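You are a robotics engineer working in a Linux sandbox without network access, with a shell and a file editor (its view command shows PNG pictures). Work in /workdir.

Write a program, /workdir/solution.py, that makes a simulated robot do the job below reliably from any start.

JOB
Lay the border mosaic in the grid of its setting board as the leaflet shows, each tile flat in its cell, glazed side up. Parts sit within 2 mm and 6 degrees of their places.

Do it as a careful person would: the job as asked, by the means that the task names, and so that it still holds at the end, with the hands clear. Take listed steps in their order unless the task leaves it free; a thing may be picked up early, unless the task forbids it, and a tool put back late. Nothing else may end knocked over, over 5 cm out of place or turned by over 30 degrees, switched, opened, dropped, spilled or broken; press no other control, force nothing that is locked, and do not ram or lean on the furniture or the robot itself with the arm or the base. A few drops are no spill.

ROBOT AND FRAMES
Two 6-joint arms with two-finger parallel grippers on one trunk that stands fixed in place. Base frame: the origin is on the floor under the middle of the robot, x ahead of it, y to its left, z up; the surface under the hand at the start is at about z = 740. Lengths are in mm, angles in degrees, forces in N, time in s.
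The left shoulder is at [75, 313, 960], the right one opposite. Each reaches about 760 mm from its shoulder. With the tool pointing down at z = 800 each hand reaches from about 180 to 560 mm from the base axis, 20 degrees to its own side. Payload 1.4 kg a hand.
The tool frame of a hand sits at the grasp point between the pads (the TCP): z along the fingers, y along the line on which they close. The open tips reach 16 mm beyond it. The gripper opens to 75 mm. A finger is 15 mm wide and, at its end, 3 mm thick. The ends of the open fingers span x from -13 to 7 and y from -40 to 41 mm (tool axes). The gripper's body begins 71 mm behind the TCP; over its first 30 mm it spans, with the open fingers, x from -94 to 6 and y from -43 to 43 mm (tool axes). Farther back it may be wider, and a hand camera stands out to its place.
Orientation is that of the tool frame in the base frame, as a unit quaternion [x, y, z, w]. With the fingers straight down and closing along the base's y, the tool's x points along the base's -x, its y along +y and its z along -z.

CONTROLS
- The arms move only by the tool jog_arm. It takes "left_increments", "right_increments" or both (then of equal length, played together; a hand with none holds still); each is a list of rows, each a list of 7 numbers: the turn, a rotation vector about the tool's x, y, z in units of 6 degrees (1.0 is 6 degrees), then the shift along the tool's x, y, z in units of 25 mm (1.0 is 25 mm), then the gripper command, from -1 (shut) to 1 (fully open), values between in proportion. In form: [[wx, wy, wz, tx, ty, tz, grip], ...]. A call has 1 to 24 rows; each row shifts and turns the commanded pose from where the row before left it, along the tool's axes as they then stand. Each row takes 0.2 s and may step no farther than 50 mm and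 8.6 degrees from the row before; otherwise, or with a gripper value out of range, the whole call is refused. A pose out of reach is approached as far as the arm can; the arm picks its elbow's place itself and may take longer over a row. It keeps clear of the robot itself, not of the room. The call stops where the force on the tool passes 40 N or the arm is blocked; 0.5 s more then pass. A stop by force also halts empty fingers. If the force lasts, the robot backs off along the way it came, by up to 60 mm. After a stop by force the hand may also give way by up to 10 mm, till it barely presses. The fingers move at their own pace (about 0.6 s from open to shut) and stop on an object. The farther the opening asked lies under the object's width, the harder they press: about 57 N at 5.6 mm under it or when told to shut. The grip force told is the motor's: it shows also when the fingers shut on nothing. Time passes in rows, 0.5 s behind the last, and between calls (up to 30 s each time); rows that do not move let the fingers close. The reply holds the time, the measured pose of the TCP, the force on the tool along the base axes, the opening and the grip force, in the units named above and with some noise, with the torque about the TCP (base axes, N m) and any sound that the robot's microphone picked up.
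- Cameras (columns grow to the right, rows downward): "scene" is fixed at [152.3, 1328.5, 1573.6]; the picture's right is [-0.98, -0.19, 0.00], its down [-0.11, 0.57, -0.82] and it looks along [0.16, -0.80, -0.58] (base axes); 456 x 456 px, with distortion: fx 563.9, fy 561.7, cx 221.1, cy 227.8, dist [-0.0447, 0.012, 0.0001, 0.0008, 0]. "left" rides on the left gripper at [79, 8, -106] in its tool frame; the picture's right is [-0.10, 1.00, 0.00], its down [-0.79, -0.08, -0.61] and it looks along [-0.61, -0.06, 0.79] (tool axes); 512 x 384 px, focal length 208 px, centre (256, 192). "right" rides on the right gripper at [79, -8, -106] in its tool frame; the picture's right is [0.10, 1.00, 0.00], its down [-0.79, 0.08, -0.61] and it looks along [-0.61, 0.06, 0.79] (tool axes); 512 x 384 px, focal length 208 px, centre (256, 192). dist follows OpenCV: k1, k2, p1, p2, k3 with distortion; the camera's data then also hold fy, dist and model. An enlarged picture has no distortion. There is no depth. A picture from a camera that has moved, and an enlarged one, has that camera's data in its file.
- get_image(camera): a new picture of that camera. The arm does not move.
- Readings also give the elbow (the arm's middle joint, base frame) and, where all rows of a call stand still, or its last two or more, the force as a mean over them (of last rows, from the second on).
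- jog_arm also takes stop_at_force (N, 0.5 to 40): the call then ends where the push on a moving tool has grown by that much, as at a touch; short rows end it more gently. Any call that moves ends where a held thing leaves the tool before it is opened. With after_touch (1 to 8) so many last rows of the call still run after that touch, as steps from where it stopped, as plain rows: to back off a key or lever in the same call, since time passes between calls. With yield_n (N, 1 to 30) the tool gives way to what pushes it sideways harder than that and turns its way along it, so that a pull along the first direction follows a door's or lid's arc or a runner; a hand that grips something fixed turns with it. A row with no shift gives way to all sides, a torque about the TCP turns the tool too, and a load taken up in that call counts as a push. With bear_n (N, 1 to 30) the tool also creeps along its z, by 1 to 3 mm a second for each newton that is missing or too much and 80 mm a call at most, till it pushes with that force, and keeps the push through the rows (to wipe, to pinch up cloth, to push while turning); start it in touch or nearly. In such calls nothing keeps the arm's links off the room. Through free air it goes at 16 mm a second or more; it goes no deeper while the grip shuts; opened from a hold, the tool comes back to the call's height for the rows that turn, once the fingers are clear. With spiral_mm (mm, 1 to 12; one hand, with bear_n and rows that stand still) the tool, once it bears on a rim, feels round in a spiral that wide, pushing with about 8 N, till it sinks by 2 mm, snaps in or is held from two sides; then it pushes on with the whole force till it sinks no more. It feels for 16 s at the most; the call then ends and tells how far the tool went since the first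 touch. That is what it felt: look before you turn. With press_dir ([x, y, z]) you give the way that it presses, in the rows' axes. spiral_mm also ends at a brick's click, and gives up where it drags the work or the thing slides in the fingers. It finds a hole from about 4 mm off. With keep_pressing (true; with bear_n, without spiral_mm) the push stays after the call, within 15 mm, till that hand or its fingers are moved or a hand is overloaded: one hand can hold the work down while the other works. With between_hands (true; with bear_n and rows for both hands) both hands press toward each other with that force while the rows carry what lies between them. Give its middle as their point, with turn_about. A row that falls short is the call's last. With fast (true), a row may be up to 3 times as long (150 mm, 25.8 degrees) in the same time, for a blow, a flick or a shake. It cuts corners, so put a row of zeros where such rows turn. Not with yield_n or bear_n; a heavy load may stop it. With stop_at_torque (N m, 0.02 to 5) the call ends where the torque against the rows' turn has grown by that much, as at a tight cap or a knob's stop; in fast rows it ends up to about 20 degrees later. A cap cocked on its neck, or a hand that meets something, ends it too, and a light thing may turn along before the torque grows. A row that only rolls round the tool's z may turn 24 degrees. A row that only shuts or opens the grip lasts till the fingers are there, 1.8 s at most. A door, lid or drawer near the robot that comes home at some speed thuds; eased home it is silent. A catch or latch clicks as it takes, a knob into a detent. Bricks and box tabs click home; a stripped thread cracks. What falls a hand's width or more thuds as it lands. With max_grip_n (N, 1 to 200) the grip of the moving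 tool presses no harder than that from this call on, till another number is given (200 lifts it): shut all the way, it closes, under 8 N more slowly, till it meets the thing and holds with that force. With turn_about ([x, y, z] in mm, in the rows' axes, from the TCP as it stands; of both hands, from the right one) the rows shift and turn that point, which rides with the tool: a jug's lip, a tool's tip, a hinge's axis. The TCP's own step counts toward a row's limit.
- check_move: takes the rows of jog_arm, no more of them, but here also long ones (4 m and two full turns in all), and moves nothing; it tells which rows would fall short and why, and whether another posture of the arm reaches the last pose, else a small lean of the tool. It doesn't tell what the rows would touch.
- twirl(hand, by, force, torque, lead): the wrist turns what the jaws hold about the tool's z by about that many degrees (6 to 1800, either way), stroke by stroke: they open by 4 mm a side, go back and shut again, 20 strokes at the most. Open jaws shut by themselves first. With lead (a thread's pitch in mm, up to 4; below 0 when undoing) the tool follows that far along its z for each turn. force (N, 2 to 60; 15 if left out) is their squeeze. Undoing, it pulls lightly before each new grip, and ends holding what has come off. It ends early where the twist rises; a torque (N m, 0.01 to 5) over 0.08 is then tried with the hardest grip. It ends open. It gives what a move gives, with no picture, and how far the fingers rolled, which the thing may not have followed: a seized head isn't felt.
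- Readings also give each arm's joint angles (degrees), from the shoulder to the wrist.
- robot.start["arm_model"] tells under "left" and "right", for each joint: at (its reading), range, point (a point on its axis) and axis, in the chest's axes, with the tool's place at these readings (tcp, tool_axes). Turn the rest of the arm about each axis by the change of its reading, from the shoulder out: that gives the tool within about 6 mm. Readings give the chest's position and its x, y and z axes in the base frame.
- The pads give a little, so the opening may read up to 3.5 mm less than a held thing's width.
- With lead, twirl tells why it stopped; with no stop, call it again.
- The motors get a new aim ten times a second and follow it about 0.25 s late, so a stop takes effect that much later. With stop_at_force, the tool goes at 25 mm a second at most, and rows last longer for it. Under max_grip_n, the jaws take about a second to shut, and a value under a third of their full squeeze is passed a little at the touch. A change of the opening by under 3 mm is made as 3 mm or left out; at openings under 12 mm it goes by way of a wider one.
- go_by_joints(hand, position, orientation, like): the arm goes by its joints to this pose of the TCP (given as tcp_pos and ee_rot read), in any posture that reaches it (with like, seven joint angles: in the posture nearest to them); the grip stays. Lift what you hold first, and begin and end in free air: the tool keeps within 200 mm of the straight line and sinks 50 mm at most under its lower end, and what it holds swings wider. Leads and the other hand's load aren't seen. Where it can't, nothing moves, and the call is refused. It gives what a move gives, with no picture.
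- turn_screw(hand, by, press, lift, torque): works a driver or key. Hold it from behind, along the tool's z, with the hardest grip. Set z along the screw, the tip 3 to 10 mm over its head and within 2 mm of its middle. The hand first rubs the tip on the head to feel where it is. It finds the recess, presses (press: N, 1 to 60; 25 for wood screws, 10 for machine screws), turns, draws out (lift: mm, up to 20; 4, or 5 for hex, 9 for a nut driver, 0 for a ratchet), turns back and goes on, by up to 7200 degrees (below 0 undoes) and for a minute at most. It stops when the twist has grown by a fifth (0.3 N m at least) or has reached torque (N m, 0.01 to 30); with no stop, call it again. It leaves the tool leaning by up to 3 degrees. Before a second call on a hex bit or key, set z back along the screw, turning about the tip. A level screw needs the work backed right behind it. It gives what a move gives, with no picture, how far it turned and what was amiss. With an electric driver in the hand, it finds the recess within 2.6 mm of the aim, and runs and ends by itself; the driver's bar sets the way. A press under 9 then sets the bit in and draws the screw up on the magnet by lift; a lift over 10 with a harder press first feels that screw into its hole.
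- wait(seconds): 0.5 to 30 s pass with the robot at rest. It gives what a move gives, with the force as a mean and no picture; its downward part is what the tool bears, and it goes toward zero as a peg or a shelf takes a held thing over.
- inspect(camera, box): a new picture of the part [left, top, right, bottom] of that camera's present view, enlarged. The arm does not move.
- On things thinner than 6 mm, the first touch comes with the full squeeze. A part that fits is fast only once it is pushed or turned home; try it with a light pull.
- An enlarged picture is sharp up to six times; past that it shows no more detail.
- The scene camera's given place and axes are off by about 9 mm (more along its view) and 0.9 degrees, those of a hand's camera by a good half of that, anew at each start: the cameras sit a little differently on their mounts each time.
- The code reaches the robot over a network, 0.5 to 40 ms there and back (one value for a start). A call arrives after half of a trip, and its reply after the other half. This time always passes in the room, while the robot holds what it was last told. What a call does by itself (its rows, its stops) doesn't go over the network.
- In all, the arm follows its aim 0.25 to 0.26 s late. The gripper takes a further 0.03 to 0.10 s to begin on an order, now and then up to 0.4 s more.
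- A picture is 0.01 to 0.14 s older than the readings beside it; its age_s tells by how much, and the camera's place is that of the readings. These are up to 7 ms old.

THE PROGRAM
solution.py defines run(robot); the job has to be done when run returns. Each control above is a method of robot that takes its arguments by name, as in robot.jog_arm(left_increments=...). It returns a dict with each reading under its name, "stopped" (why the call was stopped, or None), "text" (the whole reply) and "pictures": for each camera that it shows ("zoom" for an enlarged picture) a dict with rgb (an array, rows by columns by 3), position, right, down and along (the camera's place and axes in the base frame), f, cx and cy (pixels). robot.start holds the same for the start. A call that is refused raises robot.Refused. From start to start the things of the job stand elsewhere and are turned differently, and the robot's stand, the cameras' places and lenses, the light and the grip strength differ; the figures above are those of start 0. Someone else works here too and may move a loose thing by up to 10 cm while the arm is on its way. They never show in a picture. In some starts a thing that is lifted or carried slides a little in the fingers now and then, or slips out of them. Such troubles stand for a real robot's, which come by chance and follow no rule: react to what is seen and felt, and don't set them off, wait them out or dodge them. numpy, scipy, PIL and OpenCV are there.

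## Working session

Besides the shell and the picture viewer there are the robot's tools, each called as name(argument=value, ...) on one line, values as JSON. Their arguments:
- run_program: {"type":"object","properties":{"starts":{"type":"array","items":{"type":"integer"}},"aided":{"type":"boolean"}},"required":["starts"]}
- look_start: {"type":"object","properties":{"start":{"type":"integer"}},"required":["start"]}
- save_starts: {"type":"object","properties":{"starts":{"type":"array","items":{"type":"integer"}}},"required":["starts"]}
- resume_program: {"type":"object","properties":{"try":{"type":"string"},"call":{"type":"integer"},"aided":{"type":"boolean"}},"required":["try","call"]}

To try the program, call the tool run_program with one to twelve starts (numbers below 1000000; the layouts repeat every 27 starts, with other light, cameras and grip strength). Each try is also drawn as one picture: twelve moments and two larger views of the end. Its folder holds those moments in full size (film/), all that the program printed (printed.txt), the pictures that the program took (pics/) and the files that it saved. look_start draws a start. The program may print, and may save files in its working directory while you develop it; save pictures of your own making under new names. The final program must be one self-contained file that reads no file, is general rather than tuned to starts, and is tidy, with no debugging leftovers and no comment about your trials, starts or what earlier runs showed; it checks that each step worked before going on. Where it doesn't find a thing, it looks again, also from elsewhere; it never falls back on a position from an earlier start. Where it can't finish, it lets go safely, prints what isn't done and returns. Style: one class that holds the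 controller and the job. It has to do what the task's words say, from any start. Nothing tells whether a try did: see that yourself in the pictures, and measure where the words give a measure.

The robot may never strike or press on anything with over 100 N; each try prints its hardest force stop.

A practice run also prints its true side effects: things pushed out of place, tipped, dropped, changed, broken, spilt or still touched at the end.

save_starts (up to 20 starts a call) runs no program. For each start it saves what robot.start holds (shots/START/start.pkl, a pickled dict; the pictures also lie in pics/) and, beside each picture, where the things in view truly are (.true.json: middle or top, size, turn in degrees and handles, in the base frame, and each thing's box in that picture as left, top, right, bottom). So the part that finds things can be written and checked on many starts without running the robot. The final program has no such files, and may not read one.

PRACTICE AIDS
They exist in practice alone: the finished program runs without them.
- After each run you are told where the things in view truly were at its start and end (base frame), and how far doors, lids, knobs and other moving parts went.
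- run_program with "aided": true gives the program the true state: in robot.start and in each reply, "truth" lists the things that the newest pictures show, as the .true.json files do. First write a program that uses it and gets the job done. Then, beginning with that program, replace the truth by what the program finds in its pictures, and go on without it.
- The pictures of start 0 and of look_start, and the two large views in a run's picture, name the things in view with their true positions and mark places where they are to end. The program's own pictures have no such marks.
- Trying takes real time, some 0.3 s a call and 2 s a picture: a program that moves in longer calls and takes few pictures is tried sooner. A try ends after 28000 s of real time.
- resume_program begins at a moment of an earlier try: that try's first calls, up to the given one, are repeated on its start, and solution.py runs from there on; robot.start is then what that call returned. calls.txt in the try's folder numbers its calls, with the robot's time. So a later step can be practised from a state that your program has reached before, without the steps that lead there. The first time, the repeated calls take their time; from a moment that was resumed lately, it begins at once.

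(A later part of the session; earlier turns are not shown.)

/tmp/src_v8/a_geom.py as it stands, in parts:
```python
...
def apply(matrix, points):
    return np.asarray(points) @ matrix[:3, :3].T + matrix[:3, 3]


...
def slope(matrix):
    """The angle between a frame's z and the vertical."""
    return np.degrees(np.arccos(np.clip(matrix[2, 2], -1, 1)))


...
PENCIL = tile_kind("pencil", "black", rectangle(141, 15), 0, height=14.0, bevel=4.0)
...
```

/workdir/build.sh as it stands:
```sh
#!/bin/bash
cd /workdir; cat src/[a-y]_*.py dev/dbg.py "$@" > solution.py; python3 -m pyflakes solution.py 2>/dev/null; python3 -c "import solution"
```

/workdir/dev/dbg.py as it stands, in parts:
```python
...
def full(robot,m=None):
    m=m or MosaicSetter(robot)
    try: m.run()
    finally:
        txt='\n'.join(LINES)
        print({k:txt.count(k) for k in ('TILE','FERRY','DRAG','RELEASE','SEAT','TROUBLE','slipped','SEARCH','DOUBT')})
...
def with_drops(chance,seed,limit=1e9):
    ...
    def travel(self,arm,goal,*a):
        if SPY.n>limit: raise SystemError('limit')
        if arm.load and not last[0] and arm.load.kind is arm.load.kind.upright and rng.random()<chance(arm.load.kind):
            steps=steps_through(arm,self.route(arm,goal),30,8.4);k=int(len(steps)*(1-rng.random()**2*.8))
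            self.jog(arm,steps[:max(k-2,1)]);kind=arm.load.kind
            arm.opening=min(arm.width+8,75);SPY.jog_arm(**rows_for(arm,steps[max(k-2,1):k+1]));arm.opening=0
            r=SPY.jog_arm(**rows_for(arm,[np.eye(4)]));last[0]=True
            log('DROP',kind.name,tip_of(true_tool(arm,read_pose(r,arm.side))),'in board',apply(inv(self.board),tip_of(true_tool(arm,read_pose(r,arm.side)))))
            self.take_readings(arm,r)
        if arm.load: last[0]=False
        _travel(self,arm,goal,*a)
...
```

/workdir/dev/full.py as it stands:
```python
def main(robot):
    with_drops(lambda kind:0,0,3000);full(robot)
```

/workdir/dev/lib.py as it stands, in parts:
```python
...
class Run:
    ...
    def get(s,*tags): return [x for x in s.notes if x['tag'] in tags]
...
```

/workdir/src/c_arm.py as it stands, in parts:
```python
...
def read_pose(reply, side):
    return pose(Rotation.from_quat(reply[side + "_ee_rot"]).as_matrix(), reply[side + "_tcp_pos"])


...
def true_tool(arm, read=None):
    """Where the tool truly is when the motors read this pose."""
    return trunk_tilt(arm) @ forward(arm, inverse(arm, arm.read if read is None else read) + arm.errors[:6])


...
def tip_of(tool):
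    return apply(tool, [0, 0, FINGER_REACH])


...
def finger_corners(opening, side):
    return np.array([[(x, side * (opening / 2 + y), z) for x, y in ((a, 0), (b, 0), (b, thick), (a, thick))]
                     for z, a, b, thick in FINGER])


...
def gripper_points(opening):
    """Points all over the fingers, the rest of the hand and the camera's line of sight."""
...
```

```bash
cd /workdir && grep "ROLL\|SPOIL\|FOUND\|TROUBLE\|gripped\|felt\|NONE" runs/023_start0/log.txt | cut -c1-150 | head -70; cat dev/e22.py | head -40
```

```text
  63   69.7 SPOIL pencil 0 6.50 12.00 [ 256.85  559.07  746.2    34.76  -52.06 -103.06] tool 53.60
  73   82.0    gripped 11.00 of 12.00 [ 0.05  0.22 -0.13 -0.33 -0.07  0.27]
  85  101.6 FOUND pencil on its side [247.74 558.97 736.01] 68.05 3.54 1.53
  86  101.6 ROLL pencil on its side 0 6.50 14.00 [248.23 698.81 747.45  56.05 -27.31 -46.92] tool 60.40
  93  111.4    felt 7.52
  95  113.9    gripped 13.20 of 14.00 [-0.78 -0.02 -0.43  0.03 -0.09 -0.05]
 109  139.5 FOUND pencil on its side [256.82 707.26 740.08] -53.90 2.37 1.43
 109  139.5 ROLL pencil on its side 0 6.50 14.00 [249.46 678.84 747.45  55.71 -28.33 -48.67] tool 60.40
 116  152.0    felt -1.37
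 119  155.2    gripped 13.20 of 14.00 [ 0.03  0.33 -0.4   0.25 -0.14  0.01]
 132  176.7 FOUND pencil [244.32 676.18 738.53] 125.38 0.70 1.52
 132  176.7 SPOIL pencil 0 6.50 12.00 [236.89 557.84 746.2   42.65 -40.38 -79.94] tool 53.60
 148  194.9    gripped 11.00 of 12.00 [ 0.37 -0.19  0.34  0.23  0.13 -0.1 ]
 161  216.6 FOUND pencil on its side [231.84 567.79 734.09] 93.35 1.52 1.51
 174  216.6 ROLL pencil on its side 30 6.50 14.00 [526.21 415.39 747.45  48.04 -45.31 -77.85] tool 64.67
 182  230.9    felt 1.49
 186  234.8    gripped 12.70 of 14.00 [ 0.18 -0.22 -0.37 -0.04  0.17  0.09]
 201  265.5 FOUND pencil on its side [539.07 416.96 739.88] -89.86 3.53 1.34
 201  265.5 ROLL pencil on its side 10 6.50 14.00 [ 421.48  489.08  747.45   20.67  -76.78 -131.92] tool 60.89
 209  279.3    felt -1.03
 212  282.3    gripped 13.00 of 14.00 [-1.02 -0.31 -0.03  0.07 -0.02 -0.05]
 224  302.6 FOUND pencil [417.62 493.9  737.98] 31.31 1.72 1.32
 225  302.6 TROUBLE no roll plan for narrow bar
 225  302.6 SPOIL wide bar 30 6.50 64.00 [236.89 557.84 753.12 -93.9   31.06 115.18] tool 48.38
 234  314.0    gripped 62.90 of 64.00 [ 0.16 -0.16  0.66  0.1   0.12 -0.01]
 246  333.3 FOUND wide bar on its side [229.61 564.49 736.36] 53.40 1.84 1.56
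 247  333.3 SPOIL wide bar on its side 0 18.50 64.00 [236.89 557.84 744.31 -33.9  -17.05  51.52] tool 36.62
 255  343.4    gripped 62.90 of 64.00 [-0.1   0.2  -0.13 -0.28  0.11  0.04]
 267  360.3 FOUND wide bar upside down [226.02 567.46 736.88] 54.23 0.64 1.61
 269  360.3 ROLL wide bar upside down 30 5.50 64.00 [ 215.7   576.57  752.84  -21.18   98.68 -125.45] tool 46.38
 275  369.1    gripped 62.90 of 64.00 [-0.41 -0.32  0.17 -0.18 -0.01 -0.06]
 290  396.2 FOUND wide bar upside down [214.18 585.42 736.48] 24.09 0.88 1.60
 291  396.2 ROLL wide bar upside down 30 5.50 64.00 [ 235.66  577.8   752.84  -21.08   98.75 -125.55] tool 46.38
 297  404.2    gripped 62.90 of 64.00 [-0.42 -0.44  0.76  0.21 -0.07 -0.17]
 309  423.9 FOUND wide bar on its side [240.4  568.58 738.29] 24.44 1.48 1.54
 311  423.9 ROLL wide bar on its side 0 18.50 64.00 [235.66 577.8  744.57  35.07   7.6   23.64] tool 35.62
 320  439.3    felt 3.13
 324  443.2    gripped 62.90 of 64.00 [-0.15 -0.81  0.13  0.13 -0.08  0.03]
 338  465.2 FOUND wide bar [239.45 575.22 739.55] 114.08 4.27 1.63
 338  465.2 SPOIL white corner 40 6.50 30.50 [389.93  26.26 753.34  79.41  46.92 -96.78] tool 38.74
 350  480.4    gripped 29.30 of 30.50 [-1.11 -0.52  0.49 -0.1   0.06 -0.18]
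 362  500.4 FOUND white corner on its side [388.51  13.76 735.86] 150.60 1.22 1.43
 362  500.4 SPOIL white corner on its side 0 28.08 11.00 [389.93  26.26 743.8  -10.32 -39.33 146.08] tool 30.14
 372  511.4    gripped 0.00 of 11.00 [-0.17  0.53 -0.41 -0.08 -0.05 -0.16]
 374  513.2 TROUBLE the white corner on its side wasn't gripped by its sides
 374  513.2 NONE lozenge
 374  513.2 SPOIL pencil 0 6.50 12.00 [534.84 275.66 746.2   41.99 -41.52 -82.2 ] tool 53.60
 385  524.7    gripped 11.00 of 12.00 [-0.02  0.2   0.04  0.15 -0.01 -0.19]
 399  551.1 FOUND pencil on its side [539.71 273.07 737.67] -88.09 7.81 1.35
 399  551.1 ROLL pencil on its side 0 6.50 14.00 [ 534.84  275.66  747.45   21.71  -75.94 -130.47] tool 60.40
 406  564.6    felt 0.05
 408  566.9    gripped 13.70 of 14.00 [-0.81 -0.37 -0.22  0.33 -0.24 -0.05]
 422  592.9 FOUND pencil on its side [539.4  269.57 735.68] 30.92 0.08 1.48
 423  592.9 ROLL pencil on its side 0 6.50 14.00 [412.35 -12.43 747.45  54.76 -31.03 -53.31] tool 60.40
 429  603.7    felt 7.05
 433  607.6    gripped 13.20 of 14.00 [-0.18  0.92  0.14 -0.44 -0.11  0.17]
 445  629.9 FOUND pencil on its side [415.5  -18.75 739.23] -59.00 4.08 1.51
 445  629.9 ROLL pencil on its side 0 6.50 14.00 [ 432.32  -11.2   747.45   21.18  -76.37 -131.21] tool 60.40
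 452  641.6    felt -0.74
 457  646.2    gripped 12.20 of 14.00 [-1.25  0.07 -2.4  -0.3  -0.66  0.09]
 458  647.6 TROUBLE a pencil on its side slipped out of the fingers
def rolls(robot):
    m=quick(robot);arm=m.layer
    def roll(tile,tipped=None):
        keep=getattr(tile.kind,'tipped',None);kind=tile.kind
        if tipped is not None: kind.tipped=tipped
        m.checked={};plan=m.plan_roll(tile);kind.tipped=keep
        if not plan: raise Trouble('no roll plan for '+kind.name)
        a,g,place=plan;log('ROLL' if tipped is None else 'SPOIL',kind.name,g.lean,g.height,g.width,to_vector(place),'tool',180-slope(place@g.pose))
        m.pick(a,tile,g);m.put_down(a,place);n=len(m.tiles);m.search(*m.lost.pop());return m.tiles[-1]
    for kind,side,depth in((PENCIL,0,1),(PENCIL,0,1),(NARROW,1,2),(WIDE,1,2),(WHITE,2,2),(LOZENGE,0,2),(PENCIL,0,1)):
        ts=[t for t in m.loose(kind) if t.kind is kind and any(m.can_pick(arm,t.pose,g,t) for g in GRASPS[kind.name][:20])]
        if not ts: log('NONE',kind.name);continue
        t=min(ts,key=lambda t:abs(norm(t.pose[:2,3]-arm.base[:2])-380)+100*(t.range==0))
        try:
            n=outward(kind.outline)[side];a=heading(n)-90
            R=turn('z',a)@turn('x',-heading([kind.height/2,(kind.outline@n).max()])-13)@turn('z',-a)
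            t=roll(t,shift(z=-apply(R,kind.rings)[...,2].min())@R)
            if depth>1 and t.kind is kind.shapes[1]:
                R=turn('x',-heading([t.kind.height/2,5.5])-12);t=roll(t,shift(z=-apply(R,t.kind.rings)[...,2].min())@R)
            for _ in range(4):
                if t.kind is kind: break
                t=roll(t)
        except Trouble as e:
            log('TROUBLE',e);m.lost.clear()
            with suppress(Trouble): m.put_back()
        open('log.txt','w').write('\n'.join(LINES)+'\n')
    with_drops(lambda k:1,1,1500);m.lay_all()
def main(robot):
    (rolls if is_start(robot,233.1,497.1) else full)(robot)
```

```bash
cd /workdir && cat /tmp/q.py; cat > dev/t54.py <<'EOF'
exec(open('/workdir/dev/lib.py').read())
R=Run(sys.argv[1]);arm=R.arms['left']
err=[x for x in R.notes if 'view' in x and x['view']['side']=='left'][-1]['view']['errors'];arm.errors=err
for a,b in eval(sys.argv[2]):
    for x in R.get('call'):
        if a<=x['n']<=b and 'left_tcp_pos' in x['reply']:
            r=x['reply'];T=true_tool(arm,read_pose(r,'left'));w=r['left_width']
            P=apply(T,gripper_points(w))
            print(x['n'],x['name'],{k:v for k,v in x['args'].items() if 'incr' not in k and k!='press_dir' and k!='box'},'tip',tip_of(T),'lean %.1f'%(180-slope(T)),'w',w,'low %.1f'%P[:,2].min(),'lowtip %.1f'%apply(T,np.r_[finger_corners(w,1)[0],finger_corners(w,-1)[0]])[:,2].min(),r['left_contact_force'])
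    print()
EOF
python dev/t54.py 023_start0 "[(95,106),(119,128),(186,197),(212,221),(408,418),(433,442)]" | cut -c1-200
```

```text
exec(open('/workdir/dev/lib.py').read())
R=Run(sys.argv[1]);a,b=int(sys.argv[2]),int(sys.argv[3]);side=sys.argv[4];arm=R.arms[side];arm.errors=R.get('map')[0]['errors'][side=='right']
for x in R.get('call'):
    r=x['reply']
    if a<=x['n']<=b and side+'_tcp_pos' in r:
        T=true_tool(arm,read_pose(r,side));rows=x['args'].get(side+'_increments')
        print(x['n'],x['name'],len(rows) if rows else '',np.sum(rows,0)[3:6]*25 if rows else '',tip_of(T),round(180-slope(T),1),r[side+'_contact_force'],r[side+'_width'],[k for k in x['args'] if 'incr' not in k])
95 jog_arm {'max_grip_n': 30} tip [248.83 560.71 743.16] lean 0.1 w 13.2 low 743.2 lowtip 743.2 [-1.6, -1.7, -0.5]
96 jog_arm {} tip [243.18 693.9  760.71] lean 60.0 w 13.2 low 752.3 lowtip 752.3 [0.7, 0.1, 2.5]
97 jog_arm {} tip [243.31 696.7  756.4 ] lean 60.3 w 13.2 low 748.0 lowtip 748.0 [-0.2, -0.8, 0.9]
98 jog_arm {'bear_n': 4, 'keep_pressing': True} tip [246.47 700.59 746.66] lean 62.4 w 13.2 low 738.0 lowtip 738.0 [0.2, -0.7, 3.4]
99 jog_arm {'bear_n': 4, 'keep_pressing': True} tip [248.03 701.58 746.61] lean 63.6 w 13.2 low 737.8 lowtip 737.8 [-0.5, -1.0, 5.4]
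100 jog_arm {'bear_n': 4, 'keep_pressing': True} tip [249.89 702.48 746.34] lean 64.5 w 13.2 low 736.7 lowtip 737.5 [-0.8, -1.4, 7.0]
101 jog_arm {'bear_n': 4, 'keep_pressing': True} tip [249.89 702.87 746.33] lean 64.7 w 13.2 low 736.3 lowtip 737.4 [0.0, -2.2, 6.2]
102 jog_arm {} tip [251.56 703.45 749.22] lean 65.2 w 19.7 low 733.9 lowtip 737.2 [-1.5, -2.4, 5.0]
103 jog_arm {} tip [223.75 681.06 750.73] lean 60.9 w 20.2 low 739.2 lowtip 739.2 [1.3, 0.0, -3.6]
104 jog_arm {} tip [244.15 687.89 879.49] lean 9.9 w 74.6 low 878.3 lowtip 878.3 [-1.6, -2.3, -1.1]
105 wait {'seconds': 0.5} tip [244.15 687.89 879.49] lean 9.9 w 74.6 low 878.3 lowtip 878.3 [-1.6, -3.3, -1.1]

119 jog_arm {'max_grip_n': 30} tip [255.67 705.61 745.89] lean 0.3 w 13.2 low 745.8 lowtip 745.8 [0.8, 1.5, 0.0]
120 jog_arm {} tip [244.84 672.72 765.31] lean 59.7 w 13.2 low 757.0 lowtip 757.0 [-0.7, -1.0, 2.8]
121 jog_arm {} tip [245.05 675.67 753.82] lean 60.1 w 13.2 low 745.5 lowtip 745.5 [-0.4, -1.3, 1.7]
122 jog_arm {'bear_n': 4, 'keep_pressing': True} tip [248.47 676.75 747.67] lean 62.0 w 13.2 low 739.2 lowtip 739.2 [0.2, -2.0, 4.8]
123 jog_arm {'bear_n': 4, 'keep_pressing': True} tip [249.95 676.93 746.83] lean 62.8 w 13.2 low 738.3 lowtip 738.3 [0.0, 0.7, 5.6]
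124 jog_arm {'bear_n': 4, 'keep_pressing': True} tip [250.55 677.01 746.64] lean 63.2 w 13.2 low 738.1 lowtip 738.1 [-1.5, -1.4, 7.3]
125 jog_arm {} tip [251.48 678.52 749.53] lean 64.0 w 19.7 low 738.0 lowtip 738.0 [-2.3, -2.4, 6.0]
126 jog_arm {} tip [226.75 658.93 756.13] lean 61.2 w 20.2 low 744.6 lowtip 744.6 [0.3, 0.9, -3.1]
127 jog_arm {} tip [253.52 688.96 879.41] lean 0.5 w 74.6 low 879.1 lowtip 879.1 [-1.8, -3.1, -0.6]
128 wait {'seconds': 0.5} tip [253.52 688.96 879.41] lean 0.5 w 74.6 low 879.1 lowtip 879.1 [-1.5, -3.5, 0.1]

186 jog_arm {'max_grip_n': 30} tip [232.95 530.32 748.89] lean 29.8 w 12.7 low 746.4 lowtip 746.4 [1.3, 0.9, -0.7]
187 jog_arm {} tip [442.06 469.4  818.88] lean 51.1 w 12.7 low 811.1 lowtip 811.1 [-0.6, 0.4, 1.0]
188 jog_arm {} tip [511.2  451.92 765.44] lean 64.6 w 12.2 low 756.3 lowtip 756.3 [-1.1, -1.2, 1.8]
189 jog_arm {} tip [517.91 454.93 756.32] lean 64.5 w 12.2 low 747.2 lowtip 747.2 [-2.0, -1.3, 1.5]
190 jog_arm {'bear_n': 4, 'keep_pressing': True} tip [522.47 454.19 749.73] lean 66.2 w 12.0 low 740.5 lowtip 740.7 [-1.3, -0.4, 5.8]
191 jog_arm {'bear_n': 4, 'keep_pressing': True} tip [524.65 453.92 749.19] lean 66.9 w 12.0 low 738.8 lowtip 740.1 [-0.7, 0.5, 5.3]
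192 jog_arm {'bear_n': 4, 'keep_pressing': True} tip [525.14 453.76 748.81] lean 67.2 w 12.0 low 738.0 lowtip 739.7 [-1.5, -0.4, 7.6]
193 jog_arm {'bear_n': 4, 'keep_pressing': True} tip [525.14 453.76 748.91] lean 67.2 w 12.0 low 738.1 lowtip 739.8 [-1.5, 0.5, 7.0]
194 jog_arm {} tip [526.54 453.59 750.84] lean 67.4 w 19.4 low 736.4 lowtip 738.4 [0.9, 2.4, 7.1]
195 jog_arm {} tip [495.61 464.02 757.14] lean 65.6 w 20.2 low 744.4 lowtip 744.4 [1.7, 1.4, -3.6]
196 jog_arm {} tip [514.87 415.81 879.86] lean 9.4 w 74.6 low 878.9 lowtip 878.9 [-3.5, -0.5, -0.4]
197 wait {'seconds': 0.5} tip [514.87 415.81 879.86] lean 9.4 w 74.6 low 878.9 lowtip 878.9 [-3.2, -0.4, -0.1]

212 jog_arm {'max_grip_n': 30} tip [537.44 416.46 747.55] lean 10.0 w 13.0 low 746.7 lowtip 746.7 [0.4, 0.8, -1.0]
213 jog_arm {} tip [418.05 495.9  768.41] lean 60.3 w 13.0 low 759.7 lowtip 759.7 [0.0, -0.5, 0.5]
214 jog_arm {} tip [416.57 492.79 753.91] lean 60.7 w 13.0 low 745.2 lowtip 745.2 [0.0, 0.0, 0.5]
215 jog_arm {'bear_n': 4, 'keep_pressing': True} tip [418.85 488.66 749.05] lean 62.9 w 13.0 low 740.3 lowtip 740.3 [-0.9, -1.1, 4.9]
216 jog_arm {'bear_n': 4, 'keep_pressing': True} tip [419.71 487.51 748.8 ] lean 63.8 w 13.0 low 740.0 lowtip 740.0 [-1.4, 0.3, 5.5]
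217 jog_arm {} tip [420.51 486.78 751.01] lean 64.4 w 19.4 low 739.3 lowtip 739.3 [-0.1, 3.3, 5.3]
218 jog_arm {} tip [402.18 508.17 761.47] lean 62.2 w 19.9 low 749.7 lowtip 749.7 [1.8, 5.0, -2.7]
219 jog_arm {} tip [428.62 495.48 876.52] lean 0.9 w 74.9 low 875.9 lowtip 875.9 [2.2, 1.0, 0.0]
220 wait {'seconds': 0.5} tip [428.62 495.38 876.52] lean 0.9 w 74.9 low 875.9 lowtip 875.9 [3.4, 1.2, -0.4]

408 jog_arm {'max_grip_n': 30} tip [536.95 271.42 746.22] lean 10.7 w 13.7 low 744.4 lowtip 744.4 [3.4, 0.4, 0.3]
409 jog_arm {} tip [531.28 279.79 763.02] lean 59.8 w 13.4 low 754.6 lowtip 754.6 [3.2, 1.7, -2.1]
410 jog_arm {} tip [530.23 280.12 754.73] lean 60.0 w 13.4 low 746.3 lowtip 746.3 [-0.2, -0.2, 0.6]
411 jog_arm {'bear_n': 4, 'keep_pressing': True} tip [529.86 277.12 748.31] lean 61.7 w 13.4 low 739.8 lowtip 739.8 [-0.6, 2.1, 5.2]
412 jog_arm {'bear_n': 4, 'keep_pressing': True} tip [530.46 276.22 748.04] lean 62.8 w 13.4 low 739.4 lowtip 739.4 [1.0, 1.8, 4.9]
413 jog_arm {'bear_n': 4, 'keep_pressing': True} tip [530.59 276.12 747.65] lean 63.2 w 13.4 low 739.0 lowtip 739.0 [-0.7, 2.1, 5.8]
414 jog_arm {'bear_n': 4, 'keep_pressing': True} tip [530.59 275.92 747.46] lean 63.2 w 13.4 low 738.8 lowtip 738.8 [-0.9, 1.8, 7.6]
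415 jog_arm {} tip [531.47 275.1  750.03] lean 64.0 w 19.9 low 738.4 lowtip 738.4 [0.7, 0.8, 7.2]
416 jog_arm {} tip [514.76 298.25 757.97] lean 61.3 w 20.4 low 746.3 lowtip 746.3 [1.4, 0.3, -1.7]
417 jog_arm {} tip [522.54 275.37 879.09] lean 9.7 w 74.9 low 878.0 lowtip 878.0 [-3.3, 0.1, -0.5]
418 wait {'seconds': 0.5} tip [522.54 275.37 879.19] lean 9.7 w 74.9 low 878.1 lowtip 878.1 [-2.3, -0.2, -0.8]

433 jog_arm {'max_grip_n': 30} tip [537.63 271.26 744.32] lean 0.5 w 13.2 low 744.2 lowtip 744.2 [-2.0, -0.4, 0.4]
434 jog_arm {} tip [406.34  -9.21 775.93] lean 63.0 w 13.2 low 767.1 lowtip 767.1 [-0.9, 2.1, 5.3]
435 jog_arm {} tip [407.13 -19.9  748.29] lean 58.4 w 13.2 low 740.0 lowtip 740.0 [-2.1, 4.1, 3.3]
436 jog_arm {'bear_n': 4, 'keep_pressing': True} tip [407.82 -19.62 747.78] lean 59.1 w 13.2 low 739.4 lowtip 739.4 [-2.6, 3.2, 5.7]
437 jog_arm {'bear_n': 4, 'keep_pressing': True} tip [407.7  -19.6  747.48] lean 59.6 w 13.2 low 739.1 lowtip 739.1 [-2.8, -0.5, 5.5]
438 jog_arm {} tip [408.98 -19.07 750.18] lean 60.7 w 19.7 low 738.9 lowtip 738.9 [-2.5, -3.2, 6.2]
439 jog_arm {} tip [387.82 -31.69 758.7 ] lean 58.5 w 20.2 low 747.4 lowtip 747.4 [-0.2, 0.0, -1.5]
440 jog_arm {} tip [400.26  -4.25 880.26] lean 10.6 w 74.9 low 878.9 lowtip 878.9 [-3.4, 1.8, -0.7]
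441 wait {'seconds': 0.5} tip [400.36  -4.14 880.06] lean 10.6 w 74.9 low 878.7 lowtip 878.7 [-2.8, 1.1, -1.1]
```

```bash
cd /workdir && python - <<'EOF'
s=open('dev/dbg.py').read()
s=s.replace("k=int(len(steps)*(1-rng.random()**2*.8))","k=min(max(int(len(steps)*rng.random()**1.3),4),len(steps)-1)")
open('dev/dbg.py','w').write(s)
open('dev/e28.py','w').write('''def main(robot):
    with_drops(lambda kind:0.5 if kind is PENCIL else 0.15,int(robot.start['left_tcp_pos'][0]*10),2600);full(robot)
''')
EOF
./build.sh dev/e28.py && python -c "import solution" && OMP_NUM_THREADS=1 timeout 280 python dev/sim.py 2,3,6,12 "[0]"
```

```text
016_start2 0 ok  F 5 D 0 lean>0 4 lean>20 0 cpu 13
016_start3 0 ok  F 6 D 3 lean>0 5 lean>20 0 cpu 15
017_start6 0 ok  F 5 D 1 lean>0 4 lean>20 0 cpu 16
023_start12 0 ok  F 12 D 4 lean>0 3 lean>20 0 cpu 24
```

run_program(starts=[30,33], aided=true)

```text
start 30: the program ran to its end; ended at 2257 s after 1901 calls; force stops 0; side effects: none; picture: runs/028_start30/film.png
truly, at the start (base frame, mm): wide bar tile middle [311.0, -100.0, 745.0], turned 130.0 degrees; lozenge tile middle [616.0, -116.0, 745.0], turned -111.0 degrees; narrow bar tile middle [718.0, 432.0, 745.0], turned 160.0 degrees; narrow bar tile middle [327.0, -209.0, 745.0], turned -35.0 degrees; corner tile middle [543.0, -127.0, 745.0], turned -165.0 degrees; corner tile middle [417.0, -331.0, 745.0], turned 83.0 degrees; corner tile middle [434.0, 367.0, 745.0], turned -119.0 degrees; corner tile middle [542.0, 304.0, 745.0], turned -6.0 degrees; pencil tile middle [568.0, 198.0, 747.0], turned -80.0 degrees; pencil tile middle [546.0, 21.0, 747.0], turned -77.0 degrees; wide bar tile middle [546.0, 441.0, 745.0], turned -148.0 degrees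; lozenge tile middle [428.0, 454.0, 745.0], turned -96.0 degrees; narrow bar tile middle [403.0, -204.0, 745.0], turned -151.0 degrees; narrow bar tile middle [280.0, 6.0, 745.0], turned -67.0 degrees; corner tile middle [305.0, 616.0, 745.0], turned -87.0 degrees; corner tile middle [275.0, 417.0, 745.0], turned 31.0 degrees
truly, at the end (base frame, mm): lozenge tile middle [409.0, 85.0, 767.0], turned 90.0 degrees; narrow bar tile middle [408.0, 18.0, 767.0], turned 90.0 degrees; narrow bar tile middle [408.0, 159.0, 767.0], turned 90.0 degrees; corner tile middle [424.0, 105.0, 767.0], turned -91.0 degrees; corner tile middle [391.0, 66.0, 767.0], turned 90.0 degrees; corner tile middle [391.0, 104.0, 767.0], turned 90.0 degrees; pencil tile middle [367.0, 221.0, 769.0], turned 90.0 degrees; pencil tile middle [449.0, 220.0, 769.0], turned 90.0 degrees; wide bar tile middle [408.0, 137.0, 767.0], turned 90.0 degrees; narrow bar tile middle [408.0, 38.0, 767.0], turned -90.0 degrees; narrow bar tile middle [408.0, 178.0, 767.0], turned 90.0 degrees; corner tile middle [425.0, 66.0, 767.0], turned -90.0 degrees; corner tile middle [424.0, 206.0, 767.0], turned -90.0 degrees; pencil tile middle [367.0, 79.0, 769.0], turned -90.0 degrees; pencil tile middle [449.0, 80.0, 769.0], turned -90.0 degrees; mosaic setting board middle [408.0, 150.0, 753.0], turned -90.0 degrees
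Trying again, as a lozenge slipped out of the fingers.
Trying again, as a wide bar slipped out of the fingers.
Trying again, as a narrow bar slipped out of the fingers.
Trying again, as a narrow bar slipped out of the fingers.
Trying again, as a pencil slipped out of the fingers.
Trying again, as the pencil isn't where it was.
Trying again, as the pencil wasn't gripped by its sides.
Trying again, as a pencil slipped out of the fingers.
Trying again, as the pencil needs another grasp.
Trying again, as a pencil slipped out of the fingers.
The mosaic is laid: every tile was seen to be down in its cell.
{'TILE': 46, 'FERRY': 11, 'DRAG': 11, 'RELEASE': 18, 'SEAT': 3, 'TROUBLE': 10, 'slipped': 7, 'SEARCH': 17, 'DOUBT': 2}
calls 1901 sim 2257.1 real 2941 cpu 391

start 33: the program ran to its end; ended at 1589 s after 1427 calls; force stops 0; side effects: none; picture: runs/028_start33/film.png
truly, at the start (base frame, mm): wide bar tile middle [319.0, 15.0, 745.0], turned -88.0 degrees; lozenge tile middle [508.0, 16.0, 745.0], turned -10.0 degrees; narrow bar tile middle [577.0, 608.0, 745.0], turned -172.0 degrees; narrow bar tile middle [365.0, -59.0, 745.0], turned -112.0 degrees; corner tile middle [348.0, -197.0, 745.0], turned -84.0 degrees; corner tile middle [496.0, -105.0, 745.0], turned -49.0 degrees; corner tile middle [487.0, 357.0, 745.0], turned -93.0 degrees; corner tile middle [501.0, 630.0, 745.0], turned 20.0 degrees; pencil tile middle [548.0, 246.0, 747.0], turned -86.0 degrees; pencil tile middle [508.0, 164.0, 747.0], turned -89.0 degrees; wide bar tile middle [254.0, 681.0, 745.0], turned 122.0 degrees; lozenge tile middle [497.0, 474.0, 745.0], turned 28.0 degrees; narrow bar tile middle [609.0, -24.0, 745.0], turned 111.0 degrees; narrow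 bar tile middle [259.0, -72.0, 745.0], turned -124.0 degrees; corner tile middle [211.0, 582.0, 745.0], turned -107.0 degrees; corner tile middle [572.0, 535.0, 745.0], turned 139.0 degrees
truly, at the end (base frame, mm): wide bar tile middle [358.0, 378.0, 767.0], turned 90.0 degrees; lozenge tile middle [358.0, 185.0, 767.0], turned 90.0 degrees; narrow bar tile middle [358.0, 119.0, 767.0], turned -90.0 degrees; narrow bar tile middle [358.0, 260.0, 767.0], turned 90.0 degrees; corner tile middle [375.0, 346.0, 767.0], turned -90.0 degrees; corner tile middle [375.0, 205.0, 767.0], turned -91.0 degrees; corner tile middle [374.0, 307.0, 767.0], turned -90.0 degrees; corner tile middle [341.0, 204.0, 767.0], turned 90.0 degrees; pencil tile middle [317.0, 180.0, 769.0], turned 90.0 degrees; pencil tile middle [399.0, 321.0, 769.0], turned 90.0 degrees; wide bar tile middle [358.0, 236.0, 767.0], turned -90.0 degrees; lozenge tile middle [358.0, 326.0, 767.0], turned 90.0 degrees; narrow bar tile middle [358.0, 138.0, 767.0], turned -90.0 degrees; narrow bar tile middle [358.0, 278.0, 767.0], turned -90.0 degrees; corner tile middle [341.0, 307.0, 767.0], turned 90.0 degrees; corner tile middle [341.0, 166.0, 767.0], turned 90.0 degrees
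Trying again, as the lozenge isn't where it was.
Trying again, as a white corner slipped out of the fingers.
Trying again, as a narrow bar slipped out of the fingers.
Trying again, as a narrow bar slipped out of the fingers.
Trying again, as a pencil slipped out of the fingers.
The mosaic is laid: every tile was seen to be down in its cell.
{'TILE': 32, 'FERRY': 7, 'DRAG': 1, 'RELEASE': 20, 'SEAT': 1, 'TROUBLE': 5, 'slipped': 4, 'SEARCH': 6, 'DOUBT': 5}
calls 1427 sim 1589.3 real 2071 cpu 277
```

View /workdir/runs/028_start30/film.png

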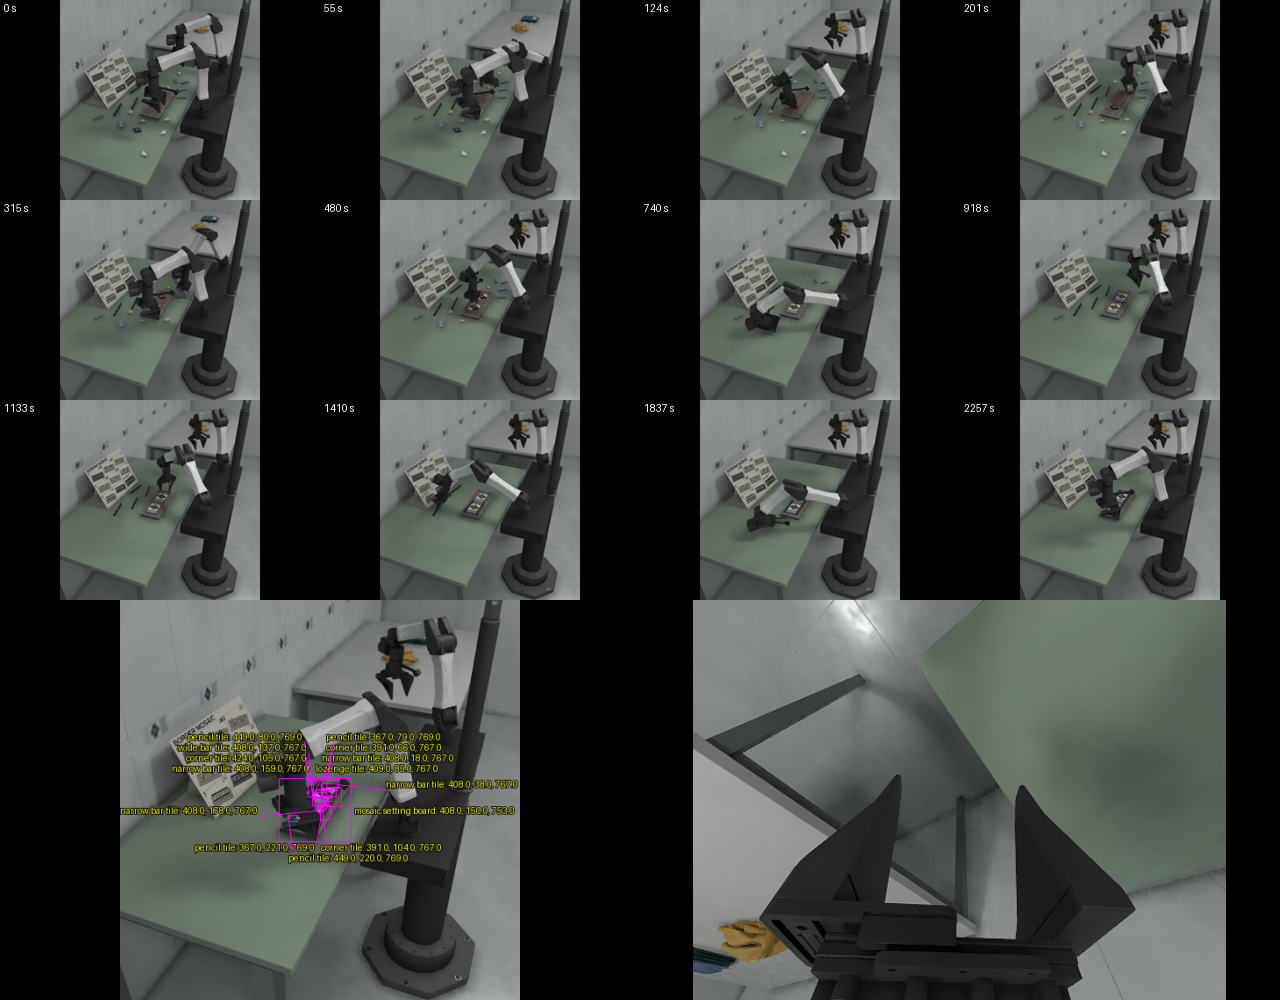

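```bash
cd /workdir && grep -v "line up\|ribs \|rub to\|load\|check_move\|touch\|hypo\|match\|locate\|-- adv\|gripped [0-9]\|home\|RELEASE\|AGAIN\|sag\|truth\|LAID\|  ! " runs/028_start30/log.txt | cut -c1-130
```

```text
  61   63.5 calibrated [ 0.14  1.02  0.3   1.4  -0.91  0.34  1.13  6.16 -3.34 -0.29  0.31 -0.02 -0.12 -1.2 ] [ 0.84  0.9   0.1   1
  93  105.0 survey [2, 4, 4, 2, 4, 4]
  96  109.2 TILE lozenge [421.42 452.31 742.56  82.46] (3.5, 0, 36)
 132  144.6 TILE lozenge [ 611.19 -120.95  742.56   72.76] None
 133  144.6 FERRY right 40 3.50 36.02 [287.79 -53.26 742.56   0.     0.   102.76]
 151  174.5 TILE lozenge [293.65 -45.31 742.56 101.86] (3.5, 0, 36)
 162  188.2 DROP lozenge [371.2   35.52 796.59] in board [111.72 -29.89  32.03]
 162  188.2 TROUBLE Trouble a lozenge slipped out of the fingers
 165  191.5 SEARCH lozenge [371.2   35.52 742.56] lozenge [361.21  13.56 768.56   0.  ] 0.85
 168  194.4 FOUND lozenge [358.9   12.57 768.09] 1.68 1.20 1.46
 168  194.4 TILE lozenge [359.01  12.54 768.09   1.68] (3.5, 0, 36)
 201  227.9 TILE white corner [302.05 619.66 742.56  90.31] (3.5, 0, 30)
 234  259.8 TILE white corner [ 262.89  414.09  742.56 -149.27] (3.5, -10, 30)
 280  301.4 TILE white corner [ 406.48 -340.41  742.56  -95.08] None
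 283  301.4 FERRY right 0 3.50 30.50 [267.68 -63.04 742.56  -0.    -0.   -95.08]
 303  331.7 TILE white corner [267.27 -60.86 742.56 -95.08] (3.5, 0, 30)
 341  369.2 TILE white corner [ 543.45 -133.03  742.56   12.04] None
 342  369.2 FERRY right 10 3.50 30.50 [287.79 -53.26 742.56   0.     0.    12.04]
 369  405.6 TILE white corner [286.65 -50.44 742.56  12.04] (3.5, 0, 30)
 447  463.0 TILE yellow corner [288.31 291.   742.56 -95.08] (3.5, 10, 30)
 496  504.7 TILE yellow corner [ 428.23  359.37  742.56 -119.17] (3.5, 10, 30)
 537  543.4 TILE yellow corner [ 414.86  -90.38  742.56 -149.27] (6.5, 0, 30)
 573  581.6 TILE yellow corner [542.45 302.76 742.56  -4.77] None
 573  581.6 FERRY left 10 3.50 30.50 [472.36 354.71 742.56   0.     0.   -64.77]
 591  607.0 TILE yellow corner [475.17 358.75 742.56 -64.98] (3.5, 10, 30)
 622  638.1    SEAT [-0.55 -0.57  0.  ] [3.19 0.78 0.  ]
 639  662.0 TILE wide bar [ 304.33 -105.07  742.56  127.28] (3.5, 0, 64)
 689  704.9 TILE wide bar [542.93 439.41 742.56  30.72] (3.5, 10, 64)
 701  719.3 DROP wide bar [463.2  256.44 801.4 ] in board [-109.46   61.49   36.84]
 701  719.3 TROUBLE Trouble a wide bar slipped out of the fingers
 704  721.8 SEARCH wide bar [463.2  256.44 742.56] wide bar upside down [503.32 322.1  742.56  87.78] 0.95
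 707  725.1 FOUND wide bar upside down [503.54 319.72 740.3 ] 88.95 1.65 1.60
 707  725.1 TILE wide bar upside down [502.56 319.86 742.56  88.95] None
 707  725.1 FERRY left 30 5.50 64.00 [472.36 354.71 754.03   1.01 110.77 140.83]
 726  753.6 SEARCH wide bar [472.36 354.71 742.56] wide bar on its side [478.36 360.71 742.56   0.  ] 0.90
 729  756.7 FOUND wide bar on its side [476.11 361.8  742.37] -179.47 0.77 1.39
 729  756.7 TILE wide bar on its side [ 475.97  361.93  742.56 -179.47] None
 729  756.7 FERRY left 0 18.50 11.00 [ 472.47  364.71  745.76    0.26  -54.9  -170.89]
 747  778.8 SEARCH wide bar [472.47 364.71 742.56] wide bar [473.92 375.05 742.56  92.17] 0.88
 750  781.8 FOUND wide bar [473.35 375.99 742.03] 90.24 0.40 1.50
 750  781.8 TILE wide bar [473.17 376.02 742.56  90.24] (3.5, 0, 64)
 796  825.2 TILE narrow bar [273.04   2.97 742.56 113.69] (3.5, 0, 64)
 846  872.0 TILE narrow bar [ 319.5  -213.98  742.56  145.52] None
 863  872.0 FERRY left -30 3.50 16.00 [267.68 -63.04 742.56   0.     0.   145.52]
 886  904.4 TILE narrow bar [266.36 -65.33 742.56 140.97] (3.5, 0, 64)
 899  917.9 DROP narrow bar [312.54 -40.43 798.49] in board [187.84 -88.33  33.93]
 899  917.9 TROUBLE Trouble a narrow bar slipped out of the fingers
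 902  920.6 SEARCH narrow bar [312.54 -40.43 742.56] narrow bar [290.04 -67.43 742.56 140.97] 0.97
 905  924.3 FOUND narrow bar [290.92 -67.72 739.76] 141.46 1.58 1.55
 905  924.3 TILE narrow bar [290.48 -66.93 742.56 141.46] (3.5, 0, 64)
 937  957.0    SEAT [  1.55 -19.16   0.  ] [1.79 0.05 0.  ]
 953  979.8 TILE narrow bar [ 395.28 -208.5   742.56   27.29] None
 956  979.8 FERRY left 30 3.50 16.00 [287.79 -53.26 742.56   0.     0.    27.29]
 980 1013.1 TILE narrow bar [286.24 -51.67 742.56  27.29] (3.5, 0, 64)
1061 1078.4 TILE narrow bar [713.78 430.86 742.56 159.16] None
1061 1078.4 DRAG left 35.00 [-150.    0.    0.]
1082 1110.6 TILE narrow bar [551.19 426.31 742.56 159.16] (3.5, 10, 64)
1142 1157.9 DROP narrow bar [401.05  13.63 793.68] in board [133.53   0.03  29.12]
1142 1157.9 TROUBLE Trouble a narrow bar slipped out of the fingers
1145 1161.6 SEARCH narrow bar [401.05  13.63 742.56] narrow bar [400.71  20.36 771.66  90.95] 0.74
1148 1164.5 FOUND narrow bar [400.74  17.9  769.06] 89.38 2.08 1.33
1157 1174.7    SEAT [-1.89  4.6   0.  ] [3.97 0.15 0.  ]
1174 1202.3 TILE pencil [562.83 192.7  742.56  99.62] (6.5, 0, 12)
1216 1254.8 TILE pencil [538.61  17.84 742.56 103.96] (6.5, 20, 12)
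1231 1272.4 DROP pencil [444.28 125.46 807.86] in board [21.58 42.94 43.3 ]
1231 1272.4 TROUBLE Trouble a pencil slipped out of the fingers
1234 1274.6 SEARCH pencil [444.28 125.46 742.56] pencil [503.98 112.24 742.56  99.62] 0.88
1237 1280.2 FOUND pencil [506.65 113.25 743.3 ] 98.94 1.18 1.37
1237 1280.2 TILE pencil [506.9  112.99 742.56  98.94] (6.5, 0, 12)
1276 1340.6 TILE pencil [638.38 306.11 742.56  97.46] None
1276 1340.6 DRAG left 20.00 [-110.    0.    0.]
1298 1375.3 TILE pencil [632.82 309.06 742.56  97.46] None
1298 1375.3 DRAG left 20.00 [-110.    0.    0.]
1314 1400.4 DRAG left 20.00 [-110.    0.    0.]
1330 1425.8 TILE pencil [638.72 309.9  742.56  97.46] None
1330 1425.8 DRAG left 20.00 [-110.    0.    0.]
1348 1453.8 TILE pencil [638.81 313.17 742.56  97.46] None
1348 1453.8 DRAG left 20.00 [-110.    0.    0.]
1365 1480.5 DRAG left 20.00 [-129.9   75.     0. ]
1383 1509.2 TROUBLE Trouble the pencil isn't where it was
1386 1514.0 SEARCH pencil [514.71 390.31 742.56] pencil [630.21 339.31 742.56  95.29] 0.70
1389 1522.2 FOUND pencil [635.49 339.7  739.31] 98.46 5.69 1.38
1389 1522.2 TILE pencil [633.18 340.69 742.56  98.46] None
1389 1522.2 DRAG left 20.00 [-110.    0.    0.]
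1404 1556.1 SEARCH pencil [522.33 338.48 742.56] pencil [634.33 339.31 742.56  97.46] 0.90
1407 1563.9 FOUND pencil [636.05 339.95 743.03] 97.67 0.97 1.36
1407 1563.9 TILE pencil [636.17 339.78 742.56  97.67] None
1407 1563.9 DRAG left 20.00 [-110.    0.    0.]
1423 1597.7 SEARCH pencil [525.85 339.03 742.56] pencil [638.35 340.53 742.56  97.46] 0.89
1426 1605.5 FOUND pencil [640.36 341.77 743.31] 97.55 1.13 1.36
1426 1605.5 DRAG left 20.00 [-110.    0.    0.]
1442 1638.1 SEARCH pencil [530.66 341.38 742.56] pencil [509.96 343.28 742.56  95.29] 0.89
1445 1643.2 FOUND pencil [509.71 343.27 742.79] 96.02 0.65 1.37
1445 1643.2 TILE pencil [509.79 343.34 742.56  96.02] (6.5, 0, 12)
1482 1685.7 DOUBT wide bar [13.28  0.4 ]
1494 1716.7 TILE pencil [634.17  26.8  742.56  80.13] None
1494 1716.7 DRAG left 35.00 [-106.07  106.07    0.  ]
1513 1744.6 TILE pencil [530.15 134.56 742.56  77.97] (6.5, 0, 12)
1526 1755.6 TROUBLE Trouble the pencil wasn't gripped by its sides
1529 1760.4 SEARCH pencil [528.51 138.77 742.56] pencil on its side [529.1  133.47 742.56  77.86] 0.86
1532 1766.0 FOUND pencil on its side [531.22 126.61 734.95] 77.90 1.20 1.47
1532 1766.0 TILE pencil on its side [527.24 128.69 742.56  77.9 ] None
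1532 1766.0 FERRY left 0 6.50 14.00 [ 472.58  374.7   748.65   12.99  -82.51 -141.77]
1539 1784.9    felt -2.50
1555 1809.6 SEARCH pencil [472.58 374.7  742.56] pencil [477.08 371.7  742.56  19.49] 0.91
1558 1814.8 FOUND pencil on its side [477.51 368.26 742.21] -160.40 5.39 1.48
1558 1814.8 TILE pencil on its side [ 477.09  368.75  742.56 -160.4 ] None
1558 1814.8 FERRY left 0 6.50 14.00 [ 472.47  364.71  748.65   14.12  -81.72 -140.42]
1565 1830.2    felt -1.85
1579 1850.0 SEARCH pencil [472.47 364.71 742.56] pencil [476.73 361.46 742.56  19.49] 0.89
1582 1854.9 FOUND pencil on its side [477.13 358.7  741.58] -159.38 6.01 1.44
1582 1854.9 TILE pencil on its side [ 476.41  359.24  742.56 -159.38] None
1582 1854.9 FERRY left 0 6.50 14.00 [ 472.58  374.7   748.65   14.78  -81.25 -139.6 ]
1590 1871.8    felt -1.81
1606 1895.1 SEARCH pencil [472.58 374.7  742.56] pencil [472.58 382.2  742.56  21.66] 0.94
1609 1899.8 FOUND pencil [472.02 382.42 744.24] 21.92 5.54 1.35
1609 1899.8 TILE pencil [472.51 383.13 742.56  21.92] (6.5, 0, 12)
1622 1919.5 DROP pencil [470.98 186.43 796.6 ] in board [-39.47  69.46  32.04]
1622 1919.5 TROUBLE Trouble a pencil slipped out of the fingers
1625 1923.0 SEARCH pencil [470.98 186.43 742.56] pencil [503.82 266.23 742.56 116.95] 0.89
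1628 1928.1 FOUND pencil [501.25 263.07 749.75] 121.20 11.14 1.31
1628 1928.1 TILE pencil [500.37 263.33 752.18 121.28] (6.5, 0, 12)
1631 1937.7 TROUBLE Trouble the pencil needs another grasp
1631 1937.7 TILE pencil [497.29 263.36 756.41 122.1 ] (6.5, 10, 12)
1712 1996.1 DROP pencil [441.73  78.3  787.87] in board [68.75 40.52 23.31]
1712 1996.1 TROUBLE Trouble a pencil slipped out of the fingers
1715 1999.9 SEARCH pencil [441.73  78.3  742.56] pencil [441.49  78.89 768.56  88.8 ] 0.82
1718 2004.6 FOUND pencil [438.49  77.69 773.64] 90.49 2.85 1.32
1726 2018.5 DOUBT narrow bar [-9.86 -0.09]
```

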